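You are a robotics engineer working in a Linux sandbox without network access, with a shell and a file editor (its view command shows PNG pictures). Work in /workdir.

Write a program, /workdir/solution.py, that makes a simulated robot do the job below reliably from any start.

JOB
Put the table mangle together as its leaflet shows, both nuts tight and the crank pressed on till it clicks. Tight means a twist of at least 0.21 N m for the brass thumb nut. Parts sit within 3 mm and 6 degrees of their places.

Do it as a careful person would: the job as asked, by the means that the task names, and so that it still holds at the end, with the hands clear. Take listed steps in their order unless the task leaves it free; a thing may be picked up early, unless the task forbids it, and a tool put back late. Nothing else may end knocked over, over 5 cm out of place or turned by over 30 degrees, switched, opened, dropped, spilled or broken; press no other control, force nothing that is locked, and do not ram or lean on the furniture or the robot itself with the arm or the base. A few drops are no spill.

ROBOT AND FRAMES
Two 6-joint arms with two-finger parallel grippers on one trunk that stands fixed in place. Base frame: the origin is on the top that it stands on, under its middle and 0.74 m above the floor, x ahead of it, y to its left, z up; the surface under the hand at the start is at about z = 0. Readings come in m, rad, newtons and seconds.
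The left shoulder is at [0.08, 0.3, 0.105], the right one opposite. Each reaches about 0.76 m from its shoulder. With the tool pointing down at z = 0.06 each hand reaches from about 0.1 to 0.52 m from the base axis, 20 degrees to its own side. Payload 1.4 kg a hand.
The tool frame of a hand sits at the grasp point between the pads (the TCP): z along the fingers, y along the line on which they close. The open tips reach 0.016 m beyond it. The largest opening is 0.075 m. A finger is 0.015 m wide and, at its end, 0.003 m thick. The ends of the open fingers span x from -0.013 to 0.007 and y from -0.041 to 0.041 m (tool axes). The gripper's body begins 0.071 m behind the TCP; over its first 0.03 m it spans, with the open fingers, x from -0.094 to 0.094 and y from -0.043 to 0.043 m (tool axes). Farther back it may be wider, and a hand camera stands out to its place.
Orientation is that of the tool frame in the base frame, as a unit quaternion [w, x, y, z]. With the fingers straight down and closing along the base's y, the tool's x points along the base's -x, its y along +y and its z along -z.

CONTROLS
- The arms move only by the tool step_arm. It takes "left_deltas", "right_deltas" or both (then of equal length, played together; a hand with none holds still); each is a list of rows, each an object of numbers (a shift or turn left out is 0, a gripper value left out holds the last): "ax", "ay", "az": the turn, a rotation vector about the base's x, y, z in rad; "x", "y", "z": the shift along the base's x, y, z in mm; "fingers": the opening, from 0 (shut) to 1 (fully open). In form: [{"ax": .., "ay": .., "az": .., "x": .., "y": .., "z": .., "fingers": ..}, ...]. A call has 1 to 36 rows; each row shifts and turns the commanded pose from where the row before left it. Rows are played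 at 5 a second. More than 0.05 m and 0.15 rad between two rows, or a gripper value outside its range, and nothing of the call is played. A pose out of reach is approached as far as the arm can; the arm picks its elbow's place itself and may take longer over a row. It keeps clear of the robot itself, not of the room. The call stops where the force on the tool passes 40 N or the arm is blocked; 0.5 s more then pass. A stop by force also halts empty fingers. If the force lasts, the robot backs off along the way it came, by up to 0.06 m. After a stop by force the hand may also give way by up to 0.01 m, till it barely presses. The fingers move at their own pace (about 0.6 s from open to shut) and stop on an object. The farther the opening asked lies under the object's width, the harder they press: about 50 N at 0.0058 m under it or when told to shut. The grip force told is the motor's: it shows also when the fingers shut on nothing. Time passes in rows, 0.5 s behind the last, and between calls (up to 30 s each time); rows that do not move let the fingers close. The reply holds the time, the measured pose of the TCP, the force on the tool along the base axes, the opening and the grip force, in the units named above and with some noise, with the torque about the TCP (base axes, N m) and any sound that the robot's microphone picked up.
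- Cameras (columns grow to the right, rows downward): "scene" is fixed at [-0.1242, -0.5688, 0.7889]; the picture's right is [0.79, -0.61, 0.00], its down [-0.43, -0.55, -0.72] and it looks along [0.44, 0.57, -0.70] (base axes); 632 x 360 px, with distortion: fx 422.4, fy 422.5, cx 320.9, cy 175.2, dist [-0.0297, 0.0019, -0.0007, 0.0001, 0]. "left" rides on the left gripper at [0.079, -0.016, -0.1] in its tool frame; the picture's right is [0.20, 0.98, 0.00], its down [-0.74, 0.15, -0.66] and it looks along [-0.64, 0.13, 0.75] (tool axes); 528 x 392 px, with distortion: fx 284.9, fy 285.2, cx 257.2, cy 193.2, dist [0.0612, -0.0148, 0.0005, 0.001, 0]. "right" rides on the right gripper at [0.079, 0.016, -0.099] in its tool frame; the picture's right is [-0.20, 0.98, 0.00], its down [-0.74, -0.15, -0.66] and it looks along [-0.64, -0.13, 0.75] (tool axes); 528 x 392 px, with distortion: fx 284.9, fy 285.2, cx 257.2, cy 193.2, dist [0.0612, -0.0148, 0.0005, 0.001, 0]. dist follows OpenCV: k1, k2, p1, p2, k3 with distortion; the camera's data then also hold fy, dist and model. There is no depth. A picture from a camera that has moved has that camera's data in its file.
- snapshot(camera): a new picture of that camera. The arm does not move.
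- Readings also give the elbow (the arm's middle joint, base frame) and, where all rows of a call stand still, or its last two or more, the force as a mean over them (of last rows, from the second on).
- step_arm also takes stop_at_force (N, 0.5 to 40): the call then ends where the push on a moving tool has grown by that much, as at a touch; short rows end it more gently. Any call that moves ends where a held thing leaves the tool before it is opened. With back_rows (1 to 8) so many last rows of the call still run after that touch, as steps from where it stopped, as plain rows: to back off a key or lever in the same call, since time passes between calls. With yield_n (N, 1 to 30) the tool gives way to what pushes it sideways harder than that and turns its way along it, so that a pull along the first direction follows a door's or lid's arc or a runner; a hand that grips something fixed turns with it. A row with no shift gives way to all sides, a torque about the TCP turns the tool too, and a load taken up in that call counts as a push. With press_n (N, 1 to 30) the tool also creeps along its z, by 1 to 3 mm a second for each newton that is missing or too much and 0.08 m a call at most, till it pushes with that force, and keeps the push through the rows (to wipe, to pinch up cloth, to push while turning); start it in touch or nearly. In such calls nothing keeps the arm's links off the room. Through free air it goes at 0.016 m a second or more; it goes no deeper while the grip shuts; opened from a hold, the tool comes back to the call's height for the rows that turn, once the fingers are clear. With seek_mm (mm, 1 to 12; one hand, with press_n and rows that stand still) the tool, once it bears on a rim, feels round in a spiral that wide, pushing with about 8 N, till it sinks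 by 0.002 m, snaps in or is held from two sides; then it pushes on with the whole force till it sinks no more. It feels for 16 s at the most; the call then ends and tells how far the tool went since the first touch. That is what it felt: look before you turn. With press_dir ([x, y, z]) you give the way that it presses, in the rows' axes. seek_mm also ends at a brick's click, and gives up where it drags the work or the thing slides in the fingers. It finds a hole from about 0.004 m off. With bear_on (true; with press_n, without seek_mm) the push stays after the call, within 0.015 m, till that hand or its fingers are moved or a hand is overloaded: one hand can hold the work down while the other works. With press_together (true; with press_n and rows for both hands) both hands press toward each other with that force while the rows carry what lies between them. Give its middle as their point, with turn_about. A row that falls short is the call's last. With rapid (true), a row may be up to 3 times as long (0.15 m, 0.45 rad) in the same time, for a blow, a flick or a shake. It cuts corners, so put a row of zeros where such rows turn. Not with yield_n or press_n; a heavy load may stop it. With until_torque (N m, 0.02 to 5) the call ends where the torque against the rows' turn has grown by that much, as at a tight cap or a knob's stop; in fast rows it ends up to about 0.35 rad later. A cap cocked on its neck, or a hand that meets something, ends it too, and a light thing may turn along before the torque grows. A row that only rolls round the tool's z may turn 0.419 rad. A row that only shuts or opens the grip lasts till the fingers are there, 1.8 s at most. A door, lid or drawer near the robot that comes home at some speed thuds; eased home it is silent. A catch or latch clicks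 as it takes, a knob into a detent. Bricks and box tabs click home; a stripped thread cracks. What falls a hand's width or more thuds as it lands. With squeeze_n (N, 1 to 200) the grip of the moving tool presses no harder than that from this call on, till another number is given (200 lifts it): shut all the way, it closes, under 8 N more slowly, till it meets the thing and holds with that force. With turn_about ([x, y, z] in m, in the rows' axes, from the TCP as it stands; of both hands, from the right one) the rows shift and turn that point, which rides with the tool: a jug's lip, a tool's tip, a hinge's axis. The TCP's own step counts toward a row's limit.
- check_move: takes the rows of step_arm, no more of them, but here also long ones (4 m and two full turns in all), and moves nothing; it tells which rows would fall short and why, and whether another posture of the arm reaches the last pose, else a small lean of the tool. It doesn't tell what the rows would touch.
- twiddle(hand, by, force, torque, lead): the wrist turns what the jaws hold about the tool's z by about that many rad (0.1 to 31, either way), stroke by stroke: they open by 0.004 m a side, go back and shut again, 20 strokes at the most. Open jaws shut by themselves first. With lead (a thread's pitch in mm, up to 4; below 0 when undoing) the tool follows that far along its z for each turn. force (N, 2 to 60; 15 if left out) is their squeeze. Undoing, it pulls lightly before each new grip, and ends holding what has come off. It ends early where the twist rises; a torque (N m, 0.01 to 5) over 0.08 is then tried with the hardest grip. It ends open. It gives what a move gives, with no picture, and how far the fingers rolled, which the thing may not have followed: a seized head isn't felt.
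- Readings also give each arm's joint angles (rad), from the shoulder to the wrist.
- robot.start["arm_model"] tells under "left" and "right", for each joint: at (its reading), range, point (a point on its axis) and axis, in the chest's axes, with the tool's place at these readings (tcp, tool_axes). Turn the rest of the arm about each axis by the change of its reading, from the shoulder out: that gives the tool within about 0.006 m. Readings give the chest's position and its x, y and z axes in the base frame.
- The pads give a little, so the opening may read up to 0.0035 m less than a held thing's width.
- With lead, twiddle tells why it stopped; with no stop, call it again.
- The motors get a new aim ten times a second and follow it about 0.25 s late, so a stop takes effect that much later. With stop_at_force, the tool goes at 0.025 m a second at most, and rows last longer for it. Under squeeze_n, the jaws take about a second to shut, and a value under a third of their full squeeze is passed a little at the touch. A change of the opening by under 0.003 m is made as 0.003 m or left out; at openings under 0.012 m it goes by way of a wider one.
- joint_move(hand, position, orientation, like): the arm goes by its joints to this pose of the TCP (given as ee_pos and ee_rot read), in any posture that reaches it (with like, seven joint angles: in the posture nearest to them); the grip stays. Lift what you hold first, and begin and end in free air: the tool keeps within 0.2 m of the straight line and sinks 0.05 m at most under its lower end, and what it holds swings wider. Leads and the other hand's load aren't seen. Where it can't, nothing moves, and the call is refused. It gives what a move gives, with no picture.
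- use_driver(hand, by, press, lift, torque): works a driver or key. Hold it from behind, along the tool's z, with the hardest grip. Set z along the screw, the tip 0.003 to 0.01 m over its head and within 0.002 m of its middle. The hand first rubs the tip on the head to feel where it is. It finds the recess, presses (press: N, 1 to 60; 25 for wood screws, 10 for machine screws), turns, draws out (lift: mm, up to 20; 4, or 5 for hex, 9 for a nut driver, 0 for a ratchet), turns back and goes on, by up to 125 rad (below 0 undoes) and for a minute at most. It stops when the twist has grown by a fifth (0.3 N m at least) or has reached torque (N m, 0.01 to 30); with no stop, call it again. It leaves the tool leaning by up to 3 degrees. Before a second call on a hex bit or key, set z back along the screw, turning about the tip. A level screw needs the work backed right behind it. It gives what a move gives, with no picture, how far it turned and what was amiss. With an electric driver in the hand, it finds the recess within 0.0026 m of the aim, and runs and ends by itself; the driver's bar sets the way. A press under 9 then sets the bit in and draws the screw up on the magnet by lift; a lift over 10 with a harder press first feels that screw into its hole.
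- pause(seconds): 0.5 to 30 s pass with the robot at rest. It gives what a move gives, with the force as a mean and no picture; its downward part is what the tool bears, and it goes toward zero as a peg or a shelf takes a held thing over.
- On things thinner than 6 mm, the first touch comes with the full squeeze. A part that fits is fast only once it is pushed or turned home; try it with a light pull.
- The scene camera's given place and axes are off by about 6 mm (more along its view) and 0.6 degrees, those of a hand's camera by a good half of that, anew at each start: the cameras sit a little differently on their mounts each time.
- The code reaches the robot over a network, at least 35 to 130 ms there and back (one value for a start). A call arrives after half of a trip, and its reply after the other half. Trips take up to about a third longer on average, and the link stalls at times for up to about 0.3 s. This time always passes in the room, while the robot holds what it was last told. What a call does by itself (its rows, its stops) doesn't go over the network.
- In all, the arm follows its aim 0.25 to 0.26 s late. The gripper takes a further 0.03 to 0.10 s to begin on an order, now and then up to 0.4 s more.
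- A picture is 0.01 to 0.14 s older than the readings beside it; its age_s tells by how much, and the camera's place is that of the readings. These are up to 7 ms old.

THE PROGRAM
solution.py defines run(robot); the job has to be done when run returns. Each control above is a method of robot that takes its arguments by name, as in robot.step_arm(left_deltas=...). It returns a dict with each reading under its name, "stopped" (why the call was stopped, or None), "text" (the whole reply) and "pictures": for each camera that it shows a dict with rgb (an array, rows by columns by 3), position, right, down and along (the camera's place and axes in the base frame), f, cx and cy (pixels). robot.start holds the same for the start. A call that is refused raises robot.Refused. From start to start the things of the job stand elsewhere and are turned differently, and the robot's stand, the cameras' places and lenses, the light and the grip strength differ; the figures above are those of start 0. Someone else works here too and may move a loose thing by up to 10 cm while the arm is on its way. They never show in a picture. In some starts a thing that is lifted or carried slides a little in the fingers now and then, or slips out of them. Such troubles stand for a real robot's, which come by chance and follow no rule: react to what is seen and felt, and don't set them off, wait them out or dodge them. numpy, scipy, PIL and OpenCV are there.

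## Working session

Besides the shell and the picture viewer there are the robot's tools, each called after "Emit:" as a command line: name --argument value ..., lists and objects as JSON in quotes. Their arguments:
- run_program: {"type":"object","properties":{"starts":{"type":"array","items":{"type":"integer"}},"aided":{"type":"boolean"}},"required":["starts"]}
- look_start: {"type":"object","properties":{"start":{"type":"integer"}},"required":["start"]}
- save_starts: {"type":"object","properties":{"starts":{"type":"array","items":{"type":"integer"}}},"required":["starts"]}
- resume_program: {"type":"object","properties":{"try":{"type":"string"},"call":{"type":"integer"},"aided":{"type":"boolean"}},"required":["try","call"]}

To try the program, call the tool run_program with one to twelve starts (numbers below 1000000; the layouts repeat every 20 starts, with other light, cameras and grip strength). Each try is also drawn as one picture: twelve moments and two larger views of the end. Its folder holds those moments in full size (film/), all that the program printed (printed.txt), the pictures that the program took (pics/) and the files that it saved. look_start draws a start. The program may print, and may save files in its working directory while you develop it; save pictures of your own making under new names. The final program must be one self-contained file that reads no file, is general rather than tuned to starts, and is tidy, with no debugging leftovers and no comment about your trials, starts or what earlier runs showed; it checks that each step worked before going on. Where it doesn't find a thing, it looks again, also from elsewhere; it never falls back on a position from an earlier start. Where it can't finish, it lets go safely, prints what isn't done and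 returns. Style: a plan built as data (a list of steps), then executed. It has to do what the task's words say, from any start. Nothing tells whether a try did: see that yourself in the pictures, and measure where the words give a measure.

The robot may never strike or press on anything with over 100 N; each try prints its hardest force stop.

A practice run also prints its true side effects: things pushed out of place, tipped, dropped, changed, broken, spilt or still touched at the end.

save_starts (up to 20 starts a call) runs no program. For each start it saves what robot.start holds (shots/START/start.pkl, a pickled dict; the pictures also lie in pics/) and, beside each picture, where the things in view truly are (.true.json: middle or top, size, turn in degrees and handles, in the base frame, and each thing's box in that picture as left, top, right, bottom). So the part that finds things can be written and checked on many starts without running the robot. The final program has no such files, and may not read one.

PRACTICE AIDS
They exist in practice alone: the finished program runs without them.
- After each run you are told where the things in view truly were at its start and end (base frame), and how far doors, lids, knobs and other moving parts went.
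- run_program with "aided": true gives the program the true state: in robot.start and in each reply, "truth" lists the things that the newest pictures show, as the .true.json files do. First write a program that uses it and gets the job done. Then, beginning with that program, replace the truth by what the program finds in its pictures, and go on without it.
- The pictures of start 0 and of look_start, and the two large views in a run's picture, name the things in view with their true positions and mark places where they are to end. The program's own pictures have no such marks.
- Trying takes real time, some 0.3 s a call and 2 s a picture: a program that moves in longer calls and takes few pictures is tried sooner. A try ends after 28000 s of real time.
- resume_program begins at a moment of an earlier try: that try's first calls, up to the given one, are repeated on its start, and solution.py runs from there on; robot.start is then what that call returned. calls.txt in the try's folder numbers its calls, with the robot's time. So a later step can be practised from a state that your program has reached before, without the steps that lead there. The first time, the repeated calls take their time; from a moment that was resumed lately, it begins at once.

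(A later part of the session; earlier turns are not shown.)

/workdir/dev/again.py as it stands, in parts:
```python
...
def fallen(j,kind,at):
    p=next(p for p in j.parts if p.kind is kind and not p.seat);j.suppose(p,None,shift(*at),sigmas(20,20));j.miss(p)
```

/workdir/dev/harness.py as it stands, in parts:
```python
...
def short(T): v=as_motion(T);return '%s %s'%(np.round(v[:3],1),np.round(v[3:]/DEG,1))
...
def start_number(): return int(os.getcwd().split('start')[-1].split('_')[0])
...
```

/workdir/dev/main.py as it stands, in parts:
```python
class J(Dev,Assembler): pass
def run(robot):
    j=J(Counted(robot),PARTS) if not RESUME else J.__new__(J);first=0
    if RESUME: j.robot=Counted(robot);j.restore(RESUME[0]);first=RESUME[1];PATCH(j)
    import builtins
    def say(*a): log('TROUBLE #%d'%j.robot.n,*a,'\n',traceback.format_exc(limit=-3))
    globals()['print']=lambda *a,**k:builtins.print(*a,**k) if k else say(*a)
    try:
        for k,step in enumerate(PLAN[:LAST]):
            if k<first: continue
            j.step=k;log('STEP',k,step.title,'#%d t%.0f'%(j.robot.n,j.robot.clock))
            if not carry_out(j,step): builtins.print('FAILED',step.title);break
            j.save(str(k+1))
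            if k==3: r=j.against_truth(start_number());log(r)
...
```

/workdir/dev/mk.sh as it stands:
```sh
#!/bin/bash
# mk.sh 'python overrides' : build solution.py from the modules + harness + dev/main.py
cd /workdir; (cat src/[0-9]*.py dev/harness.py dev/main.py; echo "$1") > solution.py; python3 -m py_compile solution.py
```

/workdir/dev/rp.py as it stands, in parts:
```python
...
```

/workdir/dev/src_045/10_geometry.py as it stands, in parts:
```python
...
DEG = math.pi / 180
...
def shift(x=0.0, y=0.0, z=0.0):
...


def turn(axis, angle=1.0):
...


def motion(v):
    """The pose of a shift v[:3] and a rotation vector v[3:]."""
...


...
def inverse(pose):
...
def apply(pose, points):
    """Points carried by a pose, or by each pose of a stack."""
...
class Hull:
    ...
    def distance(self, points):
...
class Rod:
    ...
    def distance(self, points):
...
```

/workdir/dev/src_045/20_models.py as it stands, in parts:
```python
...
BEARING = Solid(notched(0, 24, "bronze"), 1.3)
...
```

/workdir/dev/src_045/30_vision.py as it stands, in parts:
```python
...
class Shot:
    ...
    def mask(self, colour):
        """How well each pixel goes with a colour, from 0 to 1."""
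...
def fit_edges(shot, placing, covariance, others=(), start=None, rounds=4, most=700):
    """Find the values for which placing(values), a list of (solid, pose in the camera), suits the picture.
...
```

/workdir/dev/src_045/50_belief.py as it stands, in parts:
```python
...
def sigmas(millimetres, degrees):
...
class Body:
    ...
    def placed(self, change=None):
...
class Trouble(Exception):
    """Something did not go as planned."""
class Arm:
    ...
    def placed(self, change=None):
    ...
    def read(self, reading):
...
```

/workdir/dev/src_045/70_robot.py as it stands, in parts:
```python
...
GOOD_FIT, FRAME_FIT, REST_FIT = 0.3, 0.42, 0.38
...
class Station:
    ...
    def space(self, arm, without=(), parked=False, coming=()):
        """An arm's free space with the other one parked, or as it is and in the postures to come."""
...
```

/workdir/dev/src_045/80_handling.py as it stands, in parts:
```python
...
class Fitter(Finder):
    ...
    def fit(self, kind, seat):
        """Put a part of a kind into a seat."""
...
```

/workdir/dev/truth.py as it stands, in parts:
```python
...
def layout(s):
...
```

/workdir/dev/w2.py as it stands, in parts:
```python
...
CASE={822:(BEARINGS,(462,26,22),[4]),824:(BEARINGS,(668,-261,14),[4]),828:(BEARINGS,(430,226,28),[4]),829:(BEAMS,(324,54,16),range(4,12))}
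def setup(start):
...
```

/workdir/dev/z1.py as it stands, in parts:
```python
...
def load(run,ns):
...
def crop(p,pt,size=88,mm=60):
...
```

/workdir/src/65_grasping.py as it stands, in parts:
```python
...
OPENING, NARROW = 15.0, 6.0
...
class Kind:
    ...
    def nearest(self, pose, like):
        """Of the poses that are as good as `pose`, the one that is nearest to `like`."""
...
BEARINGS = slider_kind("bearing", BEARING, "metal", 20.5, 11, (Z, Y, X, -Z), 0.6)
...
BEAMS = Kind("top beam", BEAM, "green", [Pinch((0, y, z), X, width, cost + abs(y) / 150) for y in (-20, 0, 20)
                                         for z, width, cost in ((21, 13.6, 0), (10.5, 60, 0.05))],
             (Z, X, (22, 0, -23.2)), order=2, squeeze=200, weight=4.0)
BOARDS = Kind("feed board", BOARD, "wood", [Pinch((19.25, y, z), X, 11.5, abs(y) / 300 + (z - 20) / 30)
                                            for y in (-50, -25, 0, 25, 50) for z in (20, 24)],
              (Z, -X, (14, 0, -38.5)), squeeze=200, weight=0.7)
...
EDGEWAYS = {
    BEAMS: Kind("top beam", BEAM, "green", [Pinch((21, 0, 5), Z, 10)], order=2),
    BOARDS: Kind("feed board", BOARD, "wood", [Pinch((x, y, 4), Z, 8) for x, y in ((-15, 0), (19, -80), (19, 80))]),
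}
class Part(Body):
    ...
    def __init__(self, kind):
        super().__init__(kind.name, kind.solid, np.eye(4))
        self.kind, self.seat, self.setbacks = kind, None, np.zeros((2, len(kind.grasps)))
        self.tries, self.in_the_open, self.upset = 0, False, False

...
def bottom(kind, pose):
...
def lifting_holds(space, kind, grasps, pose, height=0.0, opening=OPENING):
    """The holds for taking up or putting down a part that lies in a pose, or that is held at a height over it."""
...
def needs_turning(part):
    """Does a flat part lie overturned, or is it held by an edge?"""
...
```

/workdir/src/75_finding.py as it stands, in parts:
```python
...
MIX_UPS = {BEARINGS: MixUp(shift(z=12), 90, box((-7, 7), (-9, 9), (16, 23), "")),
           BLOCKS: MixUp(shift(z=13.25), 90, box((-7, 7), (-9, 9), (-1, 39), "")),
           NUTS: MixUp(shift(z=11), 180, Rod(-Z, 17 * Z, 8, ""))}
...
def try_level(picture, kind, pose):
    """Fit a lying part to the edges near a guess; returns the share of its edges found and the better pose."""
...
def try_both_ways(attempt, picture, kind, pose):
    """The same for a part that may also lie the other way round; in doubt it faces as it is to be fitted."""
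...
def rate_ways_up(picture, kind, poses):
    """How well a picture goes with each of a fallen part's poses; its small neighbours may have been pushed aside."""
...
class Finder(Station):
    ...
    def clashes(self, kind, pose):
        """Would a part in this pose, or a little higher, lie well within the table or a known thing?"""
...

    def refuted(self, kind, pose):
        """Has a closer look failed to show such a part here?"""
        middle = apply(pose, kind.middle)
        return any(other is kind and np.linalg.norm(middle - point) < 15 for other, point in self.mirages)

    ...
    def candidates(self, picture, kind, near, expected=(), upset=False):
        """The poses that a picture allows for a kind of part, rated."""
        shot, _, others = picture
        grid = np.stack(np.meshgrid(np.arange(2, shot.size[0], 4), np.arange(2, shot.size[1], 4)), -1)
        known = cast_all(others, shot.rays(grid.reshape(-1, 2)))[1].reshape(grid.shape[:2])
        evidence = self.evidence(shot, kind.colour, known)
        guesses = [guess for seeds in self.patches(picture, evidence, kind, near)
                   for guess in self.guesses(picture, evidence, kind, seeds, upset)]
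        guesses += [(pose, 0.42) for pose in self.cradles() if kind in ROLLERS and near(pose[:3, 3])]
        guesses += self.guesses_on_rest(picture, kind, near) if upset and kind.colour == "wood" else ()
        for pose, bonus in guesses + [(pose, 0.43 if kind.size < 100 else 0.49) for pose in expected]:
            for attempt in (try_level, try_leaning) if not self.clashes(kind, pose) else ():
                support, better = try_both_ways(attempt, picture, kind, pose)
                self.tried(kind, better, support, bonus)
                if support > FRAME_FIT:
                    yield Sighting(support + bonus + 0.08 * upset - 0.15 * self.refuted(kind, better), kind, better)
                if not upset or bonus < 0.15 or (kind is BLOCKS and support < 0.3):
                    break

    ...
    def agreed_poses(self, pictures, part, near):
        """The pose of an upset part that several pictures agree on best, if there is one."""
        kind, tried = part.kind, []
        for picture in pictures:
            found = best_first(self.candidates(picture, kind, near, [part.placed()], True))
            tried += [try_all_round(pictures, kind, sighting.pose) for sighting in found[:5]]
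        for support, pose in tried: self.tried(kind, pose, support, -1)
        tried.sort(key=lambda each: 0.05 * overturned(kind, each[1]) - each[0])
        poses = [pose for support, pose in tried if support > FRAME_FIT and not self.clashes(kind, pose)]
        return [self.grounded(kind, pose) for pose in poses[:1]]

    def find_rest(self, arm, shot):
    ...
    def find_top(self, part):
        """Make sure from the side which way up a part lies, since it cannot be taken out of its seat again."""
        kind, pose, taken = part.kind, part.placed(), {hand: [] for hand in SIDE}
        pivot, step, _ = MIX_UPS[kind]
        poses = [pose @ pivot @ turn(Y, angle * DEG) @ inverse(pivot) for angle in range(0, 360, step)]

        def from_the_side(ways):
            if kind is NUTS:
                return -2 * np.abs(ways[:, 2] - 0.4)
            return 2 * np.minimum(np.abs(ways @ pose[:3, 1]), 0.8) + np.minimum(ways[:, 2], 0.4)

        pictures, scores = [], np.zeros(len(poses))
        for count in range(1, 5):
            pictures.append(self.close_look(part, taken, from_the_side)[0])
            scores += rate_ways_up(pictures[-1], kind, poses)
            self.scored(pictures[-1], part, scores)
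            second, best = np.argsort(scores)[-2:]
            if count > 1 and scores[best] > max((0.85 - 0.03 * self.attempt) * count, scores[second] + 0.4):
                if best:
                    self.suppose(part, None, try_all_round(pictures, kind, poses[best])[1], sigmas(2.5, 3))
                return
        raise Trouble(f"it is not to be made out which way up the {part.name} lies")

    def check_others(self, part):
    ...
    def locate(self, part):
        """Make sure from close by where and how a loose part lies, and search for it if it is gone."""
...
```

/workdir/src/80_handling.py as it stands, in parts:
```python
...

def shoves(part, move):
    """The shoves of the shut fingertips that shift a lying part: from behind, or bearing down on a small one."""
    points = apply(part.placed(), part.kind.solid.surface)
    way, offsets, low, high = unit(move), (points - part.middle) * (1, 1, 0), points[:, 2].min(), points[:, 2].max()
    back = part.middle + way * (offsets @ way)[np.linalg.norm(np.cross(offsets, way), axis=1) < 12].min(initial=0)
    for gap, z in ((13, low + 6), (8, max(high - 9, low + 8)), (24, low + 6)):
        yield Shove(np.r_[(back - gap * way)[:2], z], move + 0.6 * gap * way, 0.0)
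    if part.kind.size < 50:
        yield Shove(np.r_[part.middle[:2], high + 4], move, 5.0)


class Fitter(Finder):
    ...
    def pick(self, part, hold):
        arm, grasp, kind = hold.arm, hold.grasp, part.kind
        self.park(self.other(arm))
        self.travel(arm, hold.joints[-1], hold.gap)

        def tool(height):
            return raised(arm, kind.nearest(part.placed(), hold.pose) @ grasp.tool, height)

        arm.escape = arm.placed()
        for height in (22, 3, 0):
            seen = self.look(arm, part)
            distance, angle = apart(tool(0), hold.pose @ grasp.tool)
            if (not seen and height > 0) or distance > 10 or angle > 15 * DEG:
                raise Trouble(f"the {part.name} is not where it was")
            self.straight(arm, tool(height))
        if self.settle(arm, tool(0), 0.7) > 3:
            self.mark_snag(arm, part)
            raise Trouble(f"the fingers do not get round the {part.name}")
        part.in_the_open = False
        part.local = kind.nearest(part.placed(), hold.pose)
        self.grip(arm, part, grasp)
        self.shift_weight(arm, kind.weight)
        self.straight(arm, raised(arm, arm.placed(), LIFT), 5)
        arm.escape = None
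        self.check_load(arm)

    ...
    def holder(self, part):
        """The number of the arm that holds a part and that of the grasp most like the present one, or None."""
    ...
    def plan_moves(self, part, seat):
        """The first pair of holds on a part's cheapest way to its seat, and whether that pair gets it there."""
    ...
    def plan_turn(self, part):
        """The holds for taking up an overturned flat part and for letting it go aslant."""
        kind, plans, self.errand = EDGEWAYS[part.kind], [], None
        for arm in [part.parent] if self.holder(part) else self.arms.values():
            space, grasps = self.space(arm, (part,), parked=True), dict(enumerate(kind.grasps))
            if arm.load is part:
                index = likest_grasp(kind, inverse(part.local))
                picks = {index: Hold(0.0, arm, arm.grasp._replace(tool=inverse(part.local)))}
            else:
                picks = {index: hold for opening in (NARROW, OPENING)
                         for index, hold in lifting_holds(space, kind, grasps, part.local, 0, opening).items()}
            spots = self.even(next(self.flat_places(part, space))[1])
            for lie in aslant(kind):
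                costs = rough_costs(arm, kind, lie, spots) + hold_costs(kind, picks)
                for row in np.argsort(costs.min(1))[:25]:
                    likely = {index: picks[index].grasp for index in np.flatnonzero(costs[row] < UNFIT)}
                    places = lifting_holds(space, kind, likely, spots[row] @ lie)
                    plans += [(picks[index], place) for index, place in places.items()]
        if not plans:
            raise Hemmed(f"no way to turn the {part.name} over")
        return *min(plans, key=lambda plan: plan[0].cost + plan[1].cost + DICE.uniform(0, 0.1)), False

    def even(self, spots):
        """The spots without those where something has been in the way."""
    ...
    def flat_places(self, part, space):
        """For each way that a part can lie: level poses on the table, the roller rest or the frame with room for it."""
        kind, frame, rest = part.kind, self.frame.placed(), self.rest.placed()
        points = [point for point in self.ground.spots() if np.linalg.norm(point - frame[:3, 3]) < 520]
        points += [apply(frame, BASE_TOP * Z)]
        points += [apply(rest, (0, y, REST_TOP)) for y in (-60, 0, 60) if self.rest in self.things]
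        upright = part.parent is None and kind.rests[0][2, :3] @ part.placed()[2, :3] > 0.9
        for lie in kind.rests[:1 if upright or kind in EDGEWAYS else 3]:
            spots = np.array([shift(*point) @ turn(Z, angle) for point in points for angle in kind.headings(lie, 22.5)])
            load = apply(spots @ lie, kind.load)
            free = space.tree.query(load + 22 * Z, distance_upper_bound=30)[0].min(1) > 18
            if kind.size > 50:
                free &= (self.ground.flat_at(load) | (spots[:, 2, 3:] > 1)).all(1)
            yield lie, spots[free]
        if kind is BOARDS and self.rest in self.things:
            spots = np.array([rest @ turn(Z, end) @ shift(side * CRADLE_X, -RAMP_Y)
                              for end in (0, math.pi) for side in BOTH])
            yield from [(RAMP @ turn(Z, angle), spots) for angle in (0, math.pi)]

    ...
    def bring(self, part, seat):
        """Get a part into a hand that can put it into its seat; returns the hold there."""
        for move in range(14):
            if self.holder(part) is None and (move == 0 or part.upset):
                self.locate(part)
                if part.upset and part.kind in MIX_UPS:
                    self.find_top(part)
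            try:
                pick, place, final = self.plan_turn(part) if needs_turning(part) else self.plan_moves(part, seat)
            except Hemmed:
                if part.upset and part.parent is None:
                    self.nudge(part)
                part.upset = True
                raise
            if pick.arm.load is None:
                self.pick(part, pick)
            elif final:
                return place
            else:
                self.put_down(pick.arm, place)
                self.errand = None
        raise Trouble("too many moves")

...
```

```bash
cd /workdir && export OMP_NUM_THREADS=1 OPENBLAS_NUM_THREADS=1; python3 - <<'EOF'
p='src/65_grasping.py';s=open(p).read()
s=s.replace("self.tries, self.in_the_open, self.upset = 0, False, False","self.tries, self.in_the_open, self.upset, self.berths = 0, False, False, []")
open(p,'w').write(s)
p='src/80_handling.py';s=open(p).read()
s=s.replace("spots = self.even(next(self.flat_places(part, space))[1])","spots = self.even(np.vstack([next(self.flat_places(part, space))[1], former_places(part, space)]))")
s=s.replace('''        part.local = kind.nearest(part.placed(), hold.pose)
''','''        part.local = kind.nearest(part.placed(), hold.pose)
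        part.berths.append(part.local)
''')
s=s.replace('''            free = space.tree.query(load + 22 * Z, distance_upper_bound=30)[0].min(1) > 18
''','''            free = roomy(space, load)
''')
s=s.replace('''def shoves(part, move):''','''def roomy(space, loads):
    """Which of some lying parts, each given by its points, have room round them."""
    return space.tree.query(loads + 22 * Z, distance_upper_bound=30)[0].min(1) > 18


def former_places(part, space):
    """Level poses with room for a flat part, round those where it lies or has lain."""
    kind, spots = part.kind, []
    for pose in part.berths + [part.local] * (part.parent is None):
        level = shift(*apply(pose, kind.middle)[:2], bottom(kind, pose)) @ turn(Z, math.atan2(-pose[0, 1], pose[1, 1]))
        spots += [level @ turn(Z, angle) @ shift(x) for angle in np.arange(0, 360, 15) * DEG for x in (0, -12, 12)]
    spots = np.array(spots)
    return spots[roomy(space, apply(spots @ kind.rests[0], kind.load))]


def shoves(part, move):''')
open(p,'w').write(s)
EOF
cat > /tmp/t.py <<'EOF'
__name__='x';exec(open('/workdir/dev/w2.py').read())
rng=np.random.default_rng(0)
for s,K,r in [(829,BEAMS,2),(3,BEAMS,2),(5,BEAMS,2),(1,BEAMS,2),(12,BEAMS,2),(7,BEAMS,1),(2,BOARDS,2),(4,BOARDS,2),(6,BOARDS,2),(10,BOARDS,2),(13,BOARDS,2),(14,BOARDS,2),(8,BOARDS,1),(11,BOARDS,1)][int(sys.argv[1])::2]:
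    CASE[s]=(K,(0,0,0),range(4,12) if K is BEAMS else range(4,15));j,part,_=setup(s);j.things.append(part);t=time.process_time()
    part.berths=[[T for k,T in layout(s)[1] if k is K][0]]
    while 1:
        part.local=shift(326,54)@turn(Z,8*DEG)@K.rests[r] if s==829 else shift(*rng.normal(j.frame.local[:2,3]-(120,0),100))@turn(Z,rng.uniform(0,7))@K.rests[r]
        if s==829 or all(t.distance(apply(part.local,K.load)+6*Z).min()>0 for t in j.things if t is not part): break
    E=EDGEWAYS[K];n=[len(lifting_holds(j.space(a,(part,),parked=True),E,dict(enumerate(E.grasps)),part.local,0,NARROW)) for a in j.arms.values()]
    try: a,b,_=j.plan_turn(part);print(s,K.name,r,n,a.arm.name,'%.2f %.2f'%(a.cost,b.cost),a.gap,short(b.pose),end=' ')
    except Hemmed: print(s,K.name,r,n,len(E.grasps),'hemmed',part.middle,part.local[:3,0],end=' ')
    print('%.0fs'%(time.process_time()-t),flush=True)
EOF
python3 /tmp/t.py 0 > /tmp/t1.txt 2>&1 & python3 /tmp/t.py 1; wait; cat /tmp/t1.txt;  awk '{d=$2-p;p=$2; if(NR>225&&NR<290) printf "%d%s%.1f ",$1,substr($4,2,1),d}' runs/045_start822/calls.txt
```

```text
3 top beam 2 [0, 0] 32 hemmed [155.46 188.67  22.  ] [-0.73 -0.01  0.69] 0s
1 top beam 2 [0, 0] 32 hemmed [100.5  -42.88  22.  ] [-0.28  0.67  0.69] 0s
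7 top beam 1 [26, 2] left 0.33 0.41 25.0 [363.3 668.5  26.3] [-30.9 -41.  -69.4] 1s
4 feed board 2 [0, 0] 224 hemmed [ 49.65 -27.8   11.29] [-0.92 -0.19  0.34] 1s
10 feed board 2 [0, 0] 224 hemmed [ 88.47 148.87  11.29] [-0.49 -0.8   0.34] 1s
14 feed board 2 [0, 0] 224 hemmed [ 73.18 172.31  11.29] [-0.62  0.71  0.34] 1s
11 feed board 1 [7, 17] right 0.34 0.42 23.0 [255.1  56.8  24.6] [-46.7  31.2 104.9] 1s
829 top beam 2 [14, 11] left 0.44 0.43 25.0 [292.3 445.9  26.3] [ 45.7 -32.  102.6] 1s
5 top beam 2 [13, 0] left 0.48 0.41 25.0 [73.3 75.7 22.3] [  9.5 -47.4  21.3] 1s
12 top beam 2 [0, 0] 32 hemmed [109.65  35.2   22.  ] [-0.71 -0.15  0.69] 0s
2 feed board 2 [0, 0] 224 hemmed [ 77.47 129.87  11.29] [-0.49 -0.8   0.34] 1s
6 feed board 2 [0, 0] 224 hemmed [ 94.18 167.31  11.29] [-0.62  0.71  0.34] 1s
13 feed board 2 [0, 0] 224 hemmed [636.6  -55.73  11.29] [0.89 0.31 0.34] 1s
8 feed board 1 [0, 1] right 0.66 0.65 14.0 [211.6  60.8  24.6] [-64.6  12.9 145.2] 1s
226t4.4 227n0.1 228t8.4 229t0.8 230t0.7 231n0.1 232t8.1 233t0.8 234t0.8 235n0.0 236t6.0 237t5.2 238n0.1 239t12.6 240n0.1 241t8.6 242t2.1 243n0.1 244t14.1 245n0.1 246t2.5 247n0.0 248t7.3 249n0.1 250t33.2 251t5.1 252t0.8 253n0.1 254t9.4 255t0.8 256t0.7 257n0.1 258t3.9 259n0.1 260t6.4 261t6.0 262n0.0 263t6.1 264t4.8 265n0.1 266t10.7 267t0.8 268t0.8 269t6.6 270n0.0 271t3.7 272n0.0 273t8.2 274t2.4 275n0.1 276t23.6 277n0.1 278t8.5 279n0.0 280t8.1 281t3.0 282n0.0 283t2.4 284n0.1 285t28.4 286t0.7 287t0.8 288t4.9 289t0.8 
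```

```bash
cd /workdir && dev/mk.sh "$(cat dev/again.py)
ATTEMPTS=6;_K,_P,SEATED,TODO={822:(BEARINGS,(470,120,160),[4],[5]),824:(BEARINGS,(520,-230,80),[4],[5]),828:(BEARINGS,(391,240,160),[4],[5]),829:(BEAMS,(440,30,190),range(4,12),[12])}[start_number()]
def PATCH(j):
    p=next(p for p in j.parts if p.kind is _K and not p.seat);p.berths.append(p.local);fallen(j,_K,_P)"; python3 -c "
exec(open('/workdir/dev/lib.py').read());exec(open('/workdir/dev/truth.py').read())
print([T[:3,3] for k,T in layout(824)[1] if k is BEARINGS])"
```

```text
[array([ 202., -370.,    4.]), array([  65., -453.,    0.])]
```

Emit:
resume_program --try "045_start828" --call 166

```text
start 828: the program ran to its end; ended at 1539 s after 411 calls; force stops 0; side effects: none; picture: runs/047_start828/film.png
truly, at the start (base frame, m): mangle frame middle [0.391, 0.123, 0.091], turned -87.0 degrees; bronze bearing middle [0.204, -0.167, 0.016], turned -72.0 degrees; pressure block middle [0.252, -0.203, 0.023], turned -92.0 degrees; coil spring middle [0.306, -0.205, 0.017], turned -92.0 degrees; bronze bearing middle [0.204, -0.293, 0.016], turned 142.0 degrees; pressure block middle [0.249, -0.275, 0.023], turned -92.0 degrees; coil spring middle [0.303, -0.277, 0.017], turned -92.0 degrees; wooden roller middle [0.178, 0.058, 0.032], turned 1.0 degrees; rubber roller middle [0.254, 0.049, 0.032], turned 1.0 degrees; feed board middle [0.291, 0.449, 0.015], turned -4.0 degrees; feed board middle [0.285, 0.369, 0.015], turned -4.0 degrees; top beam middle [0.297, 0.54, 0.02], turned -4.0 degrees; brass thumb nut middle [0.358, -0.207, 0.012], turned -92.0 degrees; brass thumb nut middle [0.355, -0.279, 0.012], turned -92.0 degrees; mangle crank middle [0.424, -0.245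, 0.015], turned -3.0 degrees; small parts tray middle [0.315, -0.241, 0.006], turned -92.0 degrees
truly, at the end (base frame, m): mangle frame middle [0.391, 0.123, 0.091], turned -87.0 degrees; pressure block middle [0.252, -0.203, 0.023], turned -92.0 degrees; coil spring middle [0.306, -0.205, 0.017], turned -92.0 degrees; bronze bearing middle [0.43, 0.226, 0.028], turned -87.0 degrees; pressure block middle [0.249, -0.275, 0.023], turned -92.0 degrees; coil spring middle [0.303, -0.277, 0.017], turned -92.0 degrees; wooden roller middle [0.178, 0.058, 0.032], turned 1.0 degrees; rubber roller middle [0.254, 0.049, 0.032], turned 1.0 degrees; feed board middle [0.291, 0.449, 0.015], turned -4.0 degrees; feed board middle [0.285, 0.369, 0.015], turned -4.0 degrees; top beam middle [0.297, 0.54, 0.02], turned -4.0 degrees; brass thumb nut middle [0.358, -0.207, 0.012], turned -92.0 degrees; brass thumb nut middle [0.355, -0.279, 0.012], turned -92.0 degrees; mangle crank middle [0.424, -0.245, 0.015], turned -3.0 degrees
FAILED fit the left bearing
```

Emit:
resume_program --try "045_start824" --call 164

```text
start 824: the program ran to its end; ended at 653 s after 115 calls; force stops 0; side effects: none; picture: runs/048_start824/film.png
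truly, at the start (base frame, m): mangle frame middle [0.39, -0.033, 0.091], turned -93.0 degrees; bronze bearing middle [0.202, -0.37, 0.016], turned -142.0 degrees; pressure block middle [0.271, -0.358, 0.023], turned -89.0 degrees; coil spring middle [0.325, -0.357, 0.017], turned -89.0 degrees; bronze bearing middle [0.065, -0.453, 0.012], turned 176.0 degrees; pressure block middle [0.273, -0.43, 0.023], turned -89.0 degrees; coil spring middle [0.327, -0.429, 0.017], turned -89.0 degrees; wooden roller middle [0.164, -0.115, 0.032], turned 6.0 degrees; rubber roller middle [0.241, -0.118, 0.032], turned 6.0 degrees; feed board middle [0.277, 0.301, 0.015], turned -1.0 degrees; feed board middle [0.276, 0.221, 0.015], turned -1.0 degrees; top beam middle [0.278, 0.393, 0.02], turned -1.0 degrees; brass thumb nut middle [0.377, -0.356, 0.012], turned -89.0 degrees; brass thumb nut middle [0.379, -0.428, 0.012], turned -89.0 degrees; mangle crank middle [0.446, -0.39, 0.015], turned 0.0 degrees; long parts tray middle [0.277, 0.311, 0.006], turned -91.0 degrees
truly, at the end (base frame, m): mangle frame middle [0.39, -0.033, 0.091], turned -93.0 degrees; bronze bearing middle [0.383, -0.157, 0.046], turned -91.0 degrees; pressure block middle [0.271, -0.358, 0.023], turned -89.0 degrees; coil spring middle [0.325, -0.357, 0.017], turned -89.0 degrees; bronze bearing middle [0.397, 0.091, 0.046], turned -93.0 degrees; pressure block middle [0.273, -0.43, 0.023], turned -89.0 degrees; coil spring middle [0.327, -0.429, 0.017], turned -89.0 degrees; wooden roller middle [0.164, -0.115, 0.032], turned 6.0 degrees; feed board middle [0.277, 0.301, 0.015], turned -1.0 degrees; feed board middle [0.276, 0.221, 0.015], turned -1.0 degrees; top beam middle [0.278, 0.393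, 0.02], turned -1.0 degrees; brass thumb nut middle [0.379, -0.428, 0.012], turned -89.0 degrees
DONE
```

```bash
cd /workdir; ls -d runs/04[6-9]*; grep -v "match \|tried \| sup \|fingers" runs/047_start828/log.txt | grep "STEP\|TROUBLE\|NUDGE\|nudge\|AGREED\|NOTCH\|PLAN\|SAYS\|SIGHT" | cut -c1-190 | head -90; echo; grep "STEP\|TROUBLE\|NUDGE\|nudge\|AGREED\|NOTCH\|PLAN\|SAYS\|SIGHT" runs/048_start824/log.txt | cut -c1-160 | head -40
```

```text
runs/047_start828
runs/048_start824
STEP 0 fold the arms back #0 t0
STEP 2 take the measure of the arms #14 t409
STEP 5 fit the left bearing #38 t477
   SIGHT #43 6.2s [('bearing', '0.95', (429, 223, 11))]
   AGREED [46, 48, 50] bearing 20.9s []
   SIGHT #52 6.0s []
   SIGHT #54 0.2s []
   SIGHT #57 3.6s []
   SIGHT #59 4.0s []
   SIGHT #61 5.9s []
   SIGHT #65 4.9s []
   SIGHT #69 0.2s []
   SIGHT #72 5.5s []
   SIGHT #77 0.1s []
   SIGHT #79 4.1s []
   SIGHT #83 0.0s []
   SIGHT #85 0.0s []
   SIGHT #89 6.2s []
   SIGHT #93 0.2s []
TROUBLE #108 fit the left bearing: the bearing is not to be found
   SIGHT #112 0.1s []
   SIGHT #115 0.2s []
   SIGHT #119 0.0s []
   SIGHT #123 0.0s []
   SIGHT #125 5.5s []
   SIGHT #127 0.1s []
   SIGHT #129 0.2s []
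   SIGHT #131 0.2s []
   SIGHT #133 0.0s []
   SIGHT #135 0.2s []
   SIGHT #137 0.9s []
   SIGHT #139 0.1s []
   SIGHT #141 1.9s []
   SIGHT #145 2.0s []
TROUBLE #162 fit the left bearing: the bearing is not to be found
   SIGHT #166 0.2s []
   SIGHT #168 3.2s []
   SIGHT #174 0.0s []
   SIGHT #178 0.1s []
   SIGHT #181 0.3s []
   SIGHT #184 0.4s []
   SIGHT #186 0.3s []
   SIGHT #192 0.3s []
   SIGHT #197 6.6s []
   SIGHT #200 0.0s []
   SIGHT #203 0.0s []
   SIGHT #208 5.5s []
   SIGHT #212 4.0s []
   SIGHT #215 0.0s []
TROUBLE #234 fit the left bearing: the bearing is not to be found
   SIGHT #237 0.3s []
   SIGHT #240 0.0s []
   SIGHT #243 0.2s []
   SIGHT #246 5.2s []
   SIGHT #249 0.1s []
   SIGHT #253 0.3s []
   SIGHT #256 6.4s []
   SIGHT #261 0.2s []
   SIGHT #264 0.0s []
   SIGHT #268 4.4s []
   SIGHT #273 0.3s []
   SIGHT #277 0.0s []
   SIGHT #280 0.0s []
   SIGHT #282 0.2s []
TROUBLE #299 fit the left bearing: the bearing is not to be found
   SIGHT #302 0.1s []
   SIGHT #305 6.3s []
   SIGHT #307 5.9s []
   SIGHT #309 0.2s []
   SIGHT #315 0.1s []
   SIGHT #318 0.0s []
   SIGHT #321 4.5s []
   SIGHT #324 0.4s []
   SIGHT #327 0.1s []
   SIGHT #330 0.0s []
   SIGHT #333 0.2s []
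   SIGHT #335 0.0s []
   SIGHT #338 2.5s []
   SIGHT #341 3.4s []
TROUBLE #357 fit the left bearing: the bearing is not to be found
   SIGHT #361 0.3s []
   SIGHT #363 8.9s []
   SIGHT #365 0.0s []
   SIGHT #367 0.0s []
   SIGHT #371 5.2s []
   SIGHT #373 0.0s []
   SIGHT #375 5.3s []
   SIGHT #377 0.2s []
   SIGHT #381 0.0s []
   SIGHT #385 4.6s []

STEP 0 fold the arms back #0 t0
STEP 2 take the measure of the arms #14 t413
STEP 5 fit the left bearing #39 t482
   SIGHT #41 6.0s []
   SIGHT #43 6.2s [('bearing', '0.97', (659, -258, 11))]
   AGREED [45, 48, 50] bearing 21.3s ['[ 658.9 -255.9   13.2] [117.2 -15.9 121.6]']
   NOTCH #52 +x(2) [0.81 0.38 0.42 0.26] bearing face 0.81 up 0.44 d 204
   NOTCH #54 +x(2) [1.7  0.81 0.96 0.62] bearing face 0.81 up 0.43 d 262
  PLAN 2.0 RR [(338, -264, 13)] w15 pick 47/0.39 seat 75/0.26
  PLAN 1.6 RR [(338, -264, 13)] w15 pick held seat 75/0.26
  PLAN 1.0 R [] w15 pick 15/0.19 seat 75/0.26
  PLAN 0.6 R [] w15 pick held seat 74/0.27
```

```bash
cd /workdir && grep "bonus -1" runs/047_start828/log.txt | cut -c1-110; python3 - <<'EOF'
import re
best=(0,'')
for l in open('/workdir/runs/047_start828/log.txt'):
    m=re.match(r'\s*tried bearing (.*) sup ([\d.]+) bonus ([\d.]+)',l)
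    if m: best=max(best,(float(m[2])+float(m[3])+.08,m[1]+' '+m[2]))
    if 'SIGHT' in l:
        if best[0]: print(l.split()[1],'%.2f'%best[0],best[1])
        best=(0,'')
EOF
cat > /tmp/t.py <<'EOF'
__name__='x';exec(open('/workdir/dev/z1.py').read())
j,pics=load('047_start828',[43,46,48,50,52,61,72]);P=np.array([430,226,28.]);ims=[]
true=motion(np.r_[35,100.6,27.5,np.array([126,1,126])*DEG])
for p in pics:
    pose=j.frame.local@true;s,b=try_level(p,BEARINGS,pose);fit=fit_edges(p.shot,lambda v:[(BEARING,inverse(p.camera)@b@motion(v))],np.diag(sigmas(1,1)**2),p.others)
    poses=[b@shift(z=12)@turn(Y,a*DEG)@shift(z=-12) for a in range(0,360,90)]
    print(p.shot.n,'%.2f sup %.2f weak %.2f n %d'%(s,fit.support,fit.weakest,fit.count),short(b),np.array(rate_ways_up(p,BEARINGS,poses)))
    ims.append(np.vstack([crop(p,P,200,80),crop(p._replace(shot=types.SimpleNamespace(project=p.shot.project,rgb=np.dstack([255*p.shot.mask(c) for c in ('bronze','green','metal')]))),P,200,80)]))
cv2.imwrite('/tmp/a.png',np.hstack(ims))
EOF
OMP_NUM_THREADS=1 python3 /tmp/t.py
```

```text
       tried bearing [439.6 225.9  23.9] [  2.  -88.6   3.9] sup 0.37 bonus -1.00
       tried bearing [424.6 224.3  29.9] [ -6.3 172.    3.2] sup 0.39 bonus -1.00
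       tried bearing [439.5 225.9  23.7] [  1.9 -88.4   4. ] sup 0.38 bonus -1.00
#43 0.95 [429.4 223.9  11.3] [ 13.    4.2 179.1] 0.50
#52 0.89 [426.  224.5  33.3] [ -6.1 171.6   6.4] 0.46
#57 0.80 [417.  226.6  27.3] [-124.4    6.3 -116.7] 0.39
#59 0.76 [444.  227.1  27.6] [  5.8 -98.9  -3.7] 0.34
#61 0.79 [417.6 228.4  26.3] [-120.3   12.5 -115.7] 0.40
#65 0.81 [ 270.7 -350.    13.3] [ 43.8 -67.3  61.9] 0.51
#72 0.65 [ 450.8 -443.9    0.7] [   7.6   17.9 -128.5] 0.34
#79 0.95 [428.6 224.6  36.9] [ -5.9 175.7   6.3] 0.54
#89 0.75 [428.3 226.4  36.4] [174.8   1.6  28.4] 0.34
#125 0.83 [443.2 226.   27. ] [  3.1 -95.7  -1.5] 0.49
#137 0.41 [214.8 146.2  19.5] [-24.1 -87.6 -24.1] 0.20
#141 0.42 [218.2 175.1  18.3] [ 46.2 -75.4 -38.4] 0.19
#145 0.62 [214.6 154.6  22. ] [ -0.3 130.4 107.9] 0.38
#168 0.40 [219.2 177.3  18.9] [ 25.9 -87.5 -23.8] 0.15
#184 0.29 [194.8 179.   30. ] [  55.1 -171.4   -0. ] 0.09
#197 0.85 [414.9 222.3  27.5] [-125.5   -3.7 -125.5] 0.57
#208 0.56 [430.  220.9  13.9] [-17.9   4.1  89.8] 0.23
#212 0.53 [ 343.1 -384.6    4.6] [  22.6    2.1 -161.9] 0.23
#246 0.81 [429.1 227.4  35.3] [178.3  -1.3  21.3] 0.47
#256 0.93 [442.6 225.4  26.5] [ -1.4 -91.3   3.4] 0.53
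#268 0.80 [419.8 225.   24.1] [114.4   7.5 132.9] 0.45
#305 0.72 [444.5 231.   29. ] [ 20.4 -99.7 -19.7] 0.41
#307 0.53 [203.3 170.2  29.2] [-77.  -99.9 -38.5] 0.29
#321 0.82 [417.3 225.1  27.5] [-126.1   -2.7 -126.1] 0.40
#338 0.57 [ 362.6 -371.2    4.2] [ 41.3  -5.1 -38.9] 0.31
#341 0.52 [ 377.9 -662.6    5.2] [ 72.7 -65.3 -81.1] 0.24
#363 0.87 [ 379.9 -553.1   20. ] [128.4  53.4  32.6] 0.61
#371 0.83 [418.5 225.9  24.2] [127.9   2.9 126.5] 0.46
#375 0.78 [429.  227.3  36.7] [175.   -0.6  16.9] 0.45
#385 0.79 [442.2 227.   25. ] [  2.4 -88.7   2.9] 0.41
#389 0.80 [427.7 226.7  13.2] [-0.4  9.7  5.1] 0.37
43 0.51 sup 0.58 weak 0.46 n 71 [417.8 225.1  27.5] [126.8   2.9 126.9] [0.53 0.63 0.79 0.5 ]
46 0.33 sup 0.42 weak 0.30 n 159 [417.5 225.2  27.5] [127.2   3.8 127.3] [0.7  0.6  0.52 0.38]
48 0.34 sup 0.36 weak 0.27 n 151 [417.5 224.7  27.5] [-125.9   -6.5 -126. ] [0.65 0.62 0.44 0.4 ]
50 0.39 sup 0.47 weak 0.34 n 130 [417.2 224.5  27.5] [-126.    -6.3 -126.1] [0.66 0.36 0.4  0.33]
52 0.41 sup 0.43 weak 0.36 n 140 [417.6 224.5  27.5] [-126.4   -5.5 -126.5] [0.76 0.55 0.5  0.46]
61 0.28 sup 0.34 weak 0.25 n 122 [417.8 224.9  27.5] [-127.    -4.3 -127.1] [0.3  0.9  0.31 0.26]
72 0.00 sup 0.00 weak 0.00 n 0 [420.7 225.1  27.5] [-127.    -4.2 -127.1] [0. 0. 0. 0.]
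```

View /tmp/a.png

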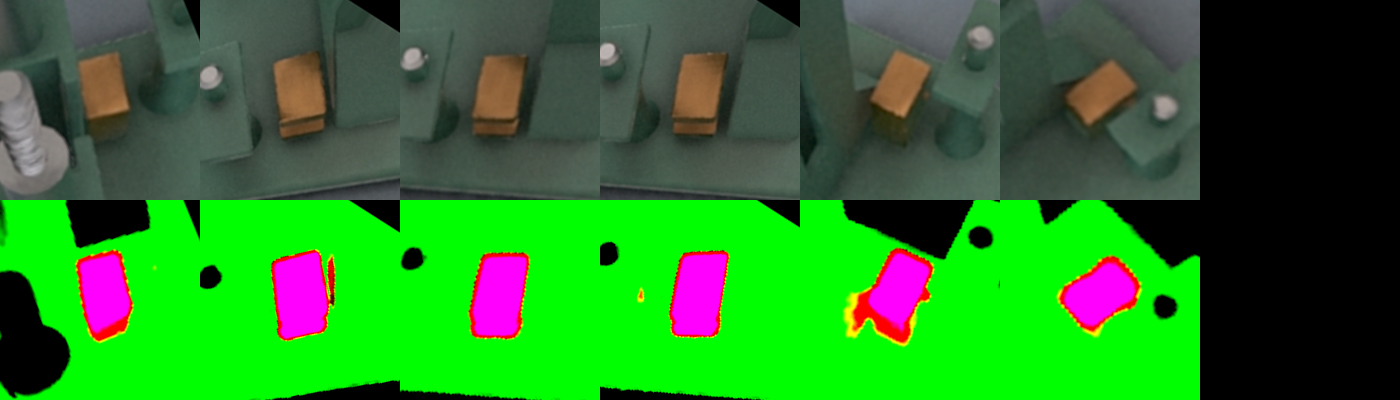

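```bash
cd /workdir && python3 - <<'EOF'
p='src/75_finding.py';s=open(p).read()
s=s.replace('''    def refuted(self, kind, pose):''','''    def on_frame(self, kind, pose):
        return self.frame in self.things and self.frame.distance(apply(pose, kind.middle)) < 20

    def allowance(self, kind, pose):
        """The share of its edges that a metal part loses on the frame, where its sides mirror the green."""
        return 0.13 * (kind.colour == "metal" and self.on_frame(kind, pose))

    def refuted(self, kind, pose):''')
s=s.replace('''                support, better = try_both_ways(attempt, picture, kind, pose)
''','''                support, better = try_both_ways(attempt, picture, kind, pose)
                support += upset * self.allowance(kind, better)
''')
s=s.replace('''        poses = [pose for support, pose in tried if support > FRAME_FIT and not self.clashes(kind, pose)]
''','''        poses = [pose for support, pose in tried
                 if support + self.allowance(kind, pose) > FRAME_FIT and not self.clashes(kind, pose)]
''')
s=s.replace('''        raise Trouble(f"it is not to be made out which way up the {part.name} lies")
''','''        trouble = Hemmed if self.on_frame(kind, pose) else Trouble
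        raise trouble(f"it is not to be made out which way up the {part.name} lies")
''')
open(p,'w').write(s)
p='src/80_handling.py';s=open(p).read()
old=s[s.index("            if self.holder(part) is None and (move == 0 or part.upset):"):s.index("            except Hemmed:")]
s=s.replace(old,'''            if self.holder(part) is None and (move == 0 or part.upset):
                self.locate(part)
            try:
                if self.holder(part) is None and part.upset and part.kind in MIX_UPS:
                    self.find_top(part)
                pick, place, final = self.plan_turn(part) if needs_turning(part) else self.plan_moves(part, seat)
''')
open(p,'w').write(s)
EOF
sed -n '/def bring/,/too many/p' src/80_handling.py
cat > dev/four.py <<'EOF'
ATTEMPTS=3;_K,_P,SEATED,TODO={822:(BEARINGS,(470,120,160),[4],[5]),824:(BEARINGS,(520,-230,80),[4],[5]),828:(BEARINGS,(391,240,160),[4],[5]),829:(BEAMS,(440,30,190),range(4,12),[12])}[start_number()]
def PATCH(j):
    p=next(p for p in j.parts if p.kind is _K and not p.seat);p.berths.append(p.local);fallen(j,_K,_P)
J.check_others=lambda s,part:None
EOF
dev/mk.sh "$(cat dev/again.py dev/four.py)"
```

```text
    def bring(self, part, seat):
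        """Get a part into a hand that can put it into its seat; returns the hold there."""
        for move in range(14):
            if self.holder(part) is None and (move == 0 or part.upset):
                self.locate(part)
            try:
                if self.holder(part) is None and part.upset and part.kind in MIX_UPS:
                    self.find_top(part)
                pick, place, final = self.plan_turn(part) if needs_turning(part) else self.plan_moves(part, seat)
            except Hemmed:
                if part.upset and part.parent is None:
                    self.nudge(part)
                part.upset = True
                raise
            if pick.arm.load is None:
                self.pick(part, pick)
            elif final:
                return place
            else:
                self.put_down(pick.arm, place)
                self.errand = None
        raise Trouble("too many moves")
```

Emit:
resume_program --try "045_start828" --call 166

```text
start 828: the program ran to its end; ended at 719 s after 122 calls; force stops 0; side effects: none; picture: runs/049_start828/film.png
truly, at the start (base frame, m): mangle frame middle [0.391, 0.123, 0.091], turned -87.0 degrees; bronze bearing middle [0.204, -0.167, 0.016], turned -72.0 degrees; pressure block middle [0.252, -0.203, 0.023], turned -92.0 degrees; coil spring middle [0.306, -0.205, 0.017], turned -92.0 degrees; bronze bearing middle [0.204, -0.293, 0.016], turned 142.0 degrees; pressure block middle [0.249, -0.275, 0.023], turned -92.0 degrees; coil spring middle [0.303, -0.277, 0.017], turned -92.0 degrees; wooden roller middle [0.178, 0.058, 0.032], turned 1.0 degrees; rubber roller middle [0.254, 0.049, 0.032], turned 1.0 degrees; feed board middle [0.291, 0.449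, 0.015], turned -4.0 degrees; feed board middle [0.285, 0.369, 0.015], turned -4.0 degrees; top beam middle [0.297, 0.54, 0.02], turned -4.0 degrees; brass thumb nut middle [0.358, -0.207, 0.012], turned -92.0 degrees; brass thumb nut middle [0.355, -0.279, 0.012], turned -92.0 degrees; mangle crank middle [0.424, -0.245, 0.015], turned -3.0 degrees; small parts tray middle [0.315, -0.241, 0.006], turned -92.0 degrees
truly, at the end (base frame, m): mangle frame middle [0.391, 0.123, 0.091], turned -87.0 degrees; bronze bearing middle [0.398, 0.0, 0.046], turned -88.0 degrees; pressure block middle [0.252, -0.203, 0.023], turned -92.0 degrees; coil spring middle [0.306, -0.205, 0.017], turned -92.0 degrees; bronze bearing middle [0.385, 0.247, 0.046], turned -87.0 degrees; pressure block middle [0.249, -0.275, 0.023], turned -92.0 degrees; coil spring middle [0.303, -0.277, 0.017], turned -92.0 degrees; wooden roller middle [0.178, 0.058, 0.032], turned 1.0 degrees; rubber roller middle [0.254, 0.049, 0.032], turned 1.0 degrees; feed board middle [0.291, 0.449, 0.015], turned -4.0 degrees; feed board middle [0.285, 0.369, 0.015], turned -4.0 degrees; top beam middle [0.297, 0.54, 0.02], turned -4.0 degrees; brass thumb nut middle [0.358, -0.207, 0.012], turned -92.0 degrees; brass thumb nut middle [0.355, -0.279, 0.012], turned -92.0 degrees; mangle crank middle [0.424, -0.245, 0.015], turned -3.0 degrees
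DONE
```

```bash
cd /workdir; grep "STEP\|TROUBLE\|NUDGE\|nudge \|AGREED\|NOTCH\|PLAN\|SAYS\|SIGHT" $(ls -d runs/*_start828 | tail -1)/log.txt | cut -c1-170 | head -60
```

```text
STEP 0 fold the arms back #0 t0
STEP 2 take the measure of the arms #14 t409
STEP 5 fit the left bearing #42 t482
   SIGHT #47 3.9s [('bearing', '1.08', (419, 224, 25))]
   AGREED [50, 52, 54] bearing 21.8s ['[418.6 224.9  27.7] [-127.    -3.9 -125.8]']
   NOTCH #56 +x(1) [0.68 0.34 0.37 0.36] bearing face 0.80 up 0.45 d 207
   NOTCH #58 +x(1) [1.2  0.79 0.76 0.77] bearing face 0.78 up 0.43 d 335
   NOTCH #60 +x(1) [2.01 1.27 1.13 1.22] bearing face 0.80 up 0.43 d 265
   NOTCH #62 +x(1) [2.55 1.7  1.59 1.65] bearing face 0.79 up 0.43 d 264
  NUDGE bearing [418.4 224.8  26.8] [-126.7   -3.5 -126.9]
  #67 t579 nudge left off [-0.1 -0.1 -0.4] [ 0.2  0.1 -0.2] F [-1.8  0.5 -1.2] gap 0.0 W 0.00
  #68 t582 nudge left off [-7.7  0.8 -1.4] [0.3 1.8 0.2] F [-3.5  0.2  5.6] gap 0.0 W 0.00
TROUBLE #69 fit the left bearing: it is not to be made out which way up the bearing lies
   AGREED [72, 74, 76] bearing 17.5s ['[447.1 228.5  25.4] [-126.1   -0.6 -127.5]']
   NOTCH #79 +x(1) [1.33 0.31 0.6  0.32] bearing face 0.75 up 0.65 d 267
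   NOTCH #82 +x(1) [2.71 0.78 1.46 0.93] bearing face 0.77 up 0.64 d 340
  PLAN 2.0 LL [(208, 265, 13)] w15 pick 1/0.20 seat 67/0.44
  PLAN 1.4 L [] w15 pick held seat 90/0.05
```

Emit:
resume_program --try "045_start829" --call 517

```text
start 829: the program ran to its end; ended at 1186 s after 109 calls; force stops 0; side effects: none; picture: runs/050_start829/film.png
truly, at the start (base frame, m): mangle frame middle [0.452, 0.024, 0.091], turned -87.0 degrees; bronze bearing middle [0.225, -0.352, 0.016], turned 129.0 degrees; pressure block middle [0.286, -0.313, 0.023], turned -86.0 degrees; coil spring middle [0.34, -0.309, 0.017], turned -86.0 degrees; pressure block middle [0.291, -0.385, 0.023], turned -86.0 degrees; coil spring middle [0.344, -0.381, 0.017], turned -86.0 degrees; wooden roller middle [0.211, 0.005, 0.032], turned 13.0 degrees; rubber roller middle [0.288, 0.011, 0.032], turned 13.0 degrees; feed board middle [0.301, 0.352, 0.015], turned 5.0 degrees; feed board middle [0.309, 0.272, 0.015], turned 5.0 degrees; top beam middle [0.293, 0.444, 0.02], turned 5.0 degrees; brass thumb nut middle [0.392, -0.306, 0.012], turned -86.0 degrees; brass thumb nut middle [0.396, -0.378, 0.012], turned -86.0 degrees; mangle crank middle [0.462, -0.337, 0.015], turned 3.0 degrees; small parts tray middle [0.352, -0.345, 0.006], turned -86.0 degrees; long parts tray middle [0.3, 0.362, 0.006], turned -85.0 degrees
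truly, at the end (base frame, m): mangle frame middle [0.452, 0.024, 0.091], turned -87.0 degrees; pressure block middle [0.459, -0.1, 0.121], turned -87.0 degrees; coil spring middle [0.461, -0.099, 0.14], turned -109.0 degrees; pressure block middle [0.444, 0.147, 0.121], turned 93.0 degrees; coil spring middle [0.443, 0.147, 0.141], turned 33.0 degrees; wooden roller middle [0.452, 0.024, 0.058], turned 3.0 degrees; rubber roller middle [0.452, 0.012, 0.102], turned 3.0 degrees; feed board middle [0.301, 0.352, 0.015], turned 5.0 degrees; feed board middle [0.309, 0.272, 0.015], turned 5.0 degrees; top beam middle [0.34, 0.052, 0.016], turned -87.0 degrees; mangle crank middle [0.462, -0.337, 0.015], turned 3.0 degrees
FAILED fit the top beam
```

```bash
cd /workdir; grep "STEP\|TROUBLE\|NUDGE\|nudge \|AGREED\|NOTCH\|PLAN\|SAYS\|SIGHT\|PUT\|REL\|fingers" $(ls -d runs/*_start829 | tail -1)/log.txt | cut -c1-170 | tail -50
```

```text
STEP 0 fold the arms back #0 t0
      fingers #1 l to 25: 24.7 {} 0.0 
      fingers #3 l to 50: 49.8 {} 0.0 
      fingers #5 l to 75: 74.9 {} 0.1 
      fingers #8 r to 25: 26.6 {} 0.0 
      fingers #10 r to 50: 49.8 {} 0.0 
      fingers #12 r to 75: 74.9 {} 0.0 
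STEP 2 take the measure of the arms #14 t932
STEP 12 fit the top beam #38 t1000
   SIGHT #42 2.5s [('top beam', '1.01', (333, 67, 27))]
   AGREED [44, 46, 48] top beam 15.8s ['[335.7  54.7  28.5] [   9.5 -136.     3.4]']
      fingers #49 l to 25: 25.1 {} 0.0 
TROUBLE #56 fit the top beam: the top beam is not where it was
      fingers #57 l to 30: 29.6 {} 0.2 
      fingers #61 l to 75: 74.9 {} 0.0 
   AGREED [62, 64, 66] top beam 17.1s ['[347.   52.7  28. ] [   6.1 -136.2    2.1]']
      fingers #67 l to 25: 25.5 {} 0.0 
TROUBLE #81 fit the top beam: the fingers do not get round the top beam
      fingers #82 l to 30: 29.6 {} 0.1 
      fingers #86 l to 75: 74.9 {} 0.1 
   AGREED [87, 89, 91] top beam 13.5s ['[351.8  52.8  28.8] [   3.8 -137.     1.7]']
      fingers #92 l to 25: 25.1 {} 0.0 
TROUBLE #104 fit the top beam: the fingers do not get round the top beam
      fingers #105 l to 30: 29.3 {} 0.1 
```

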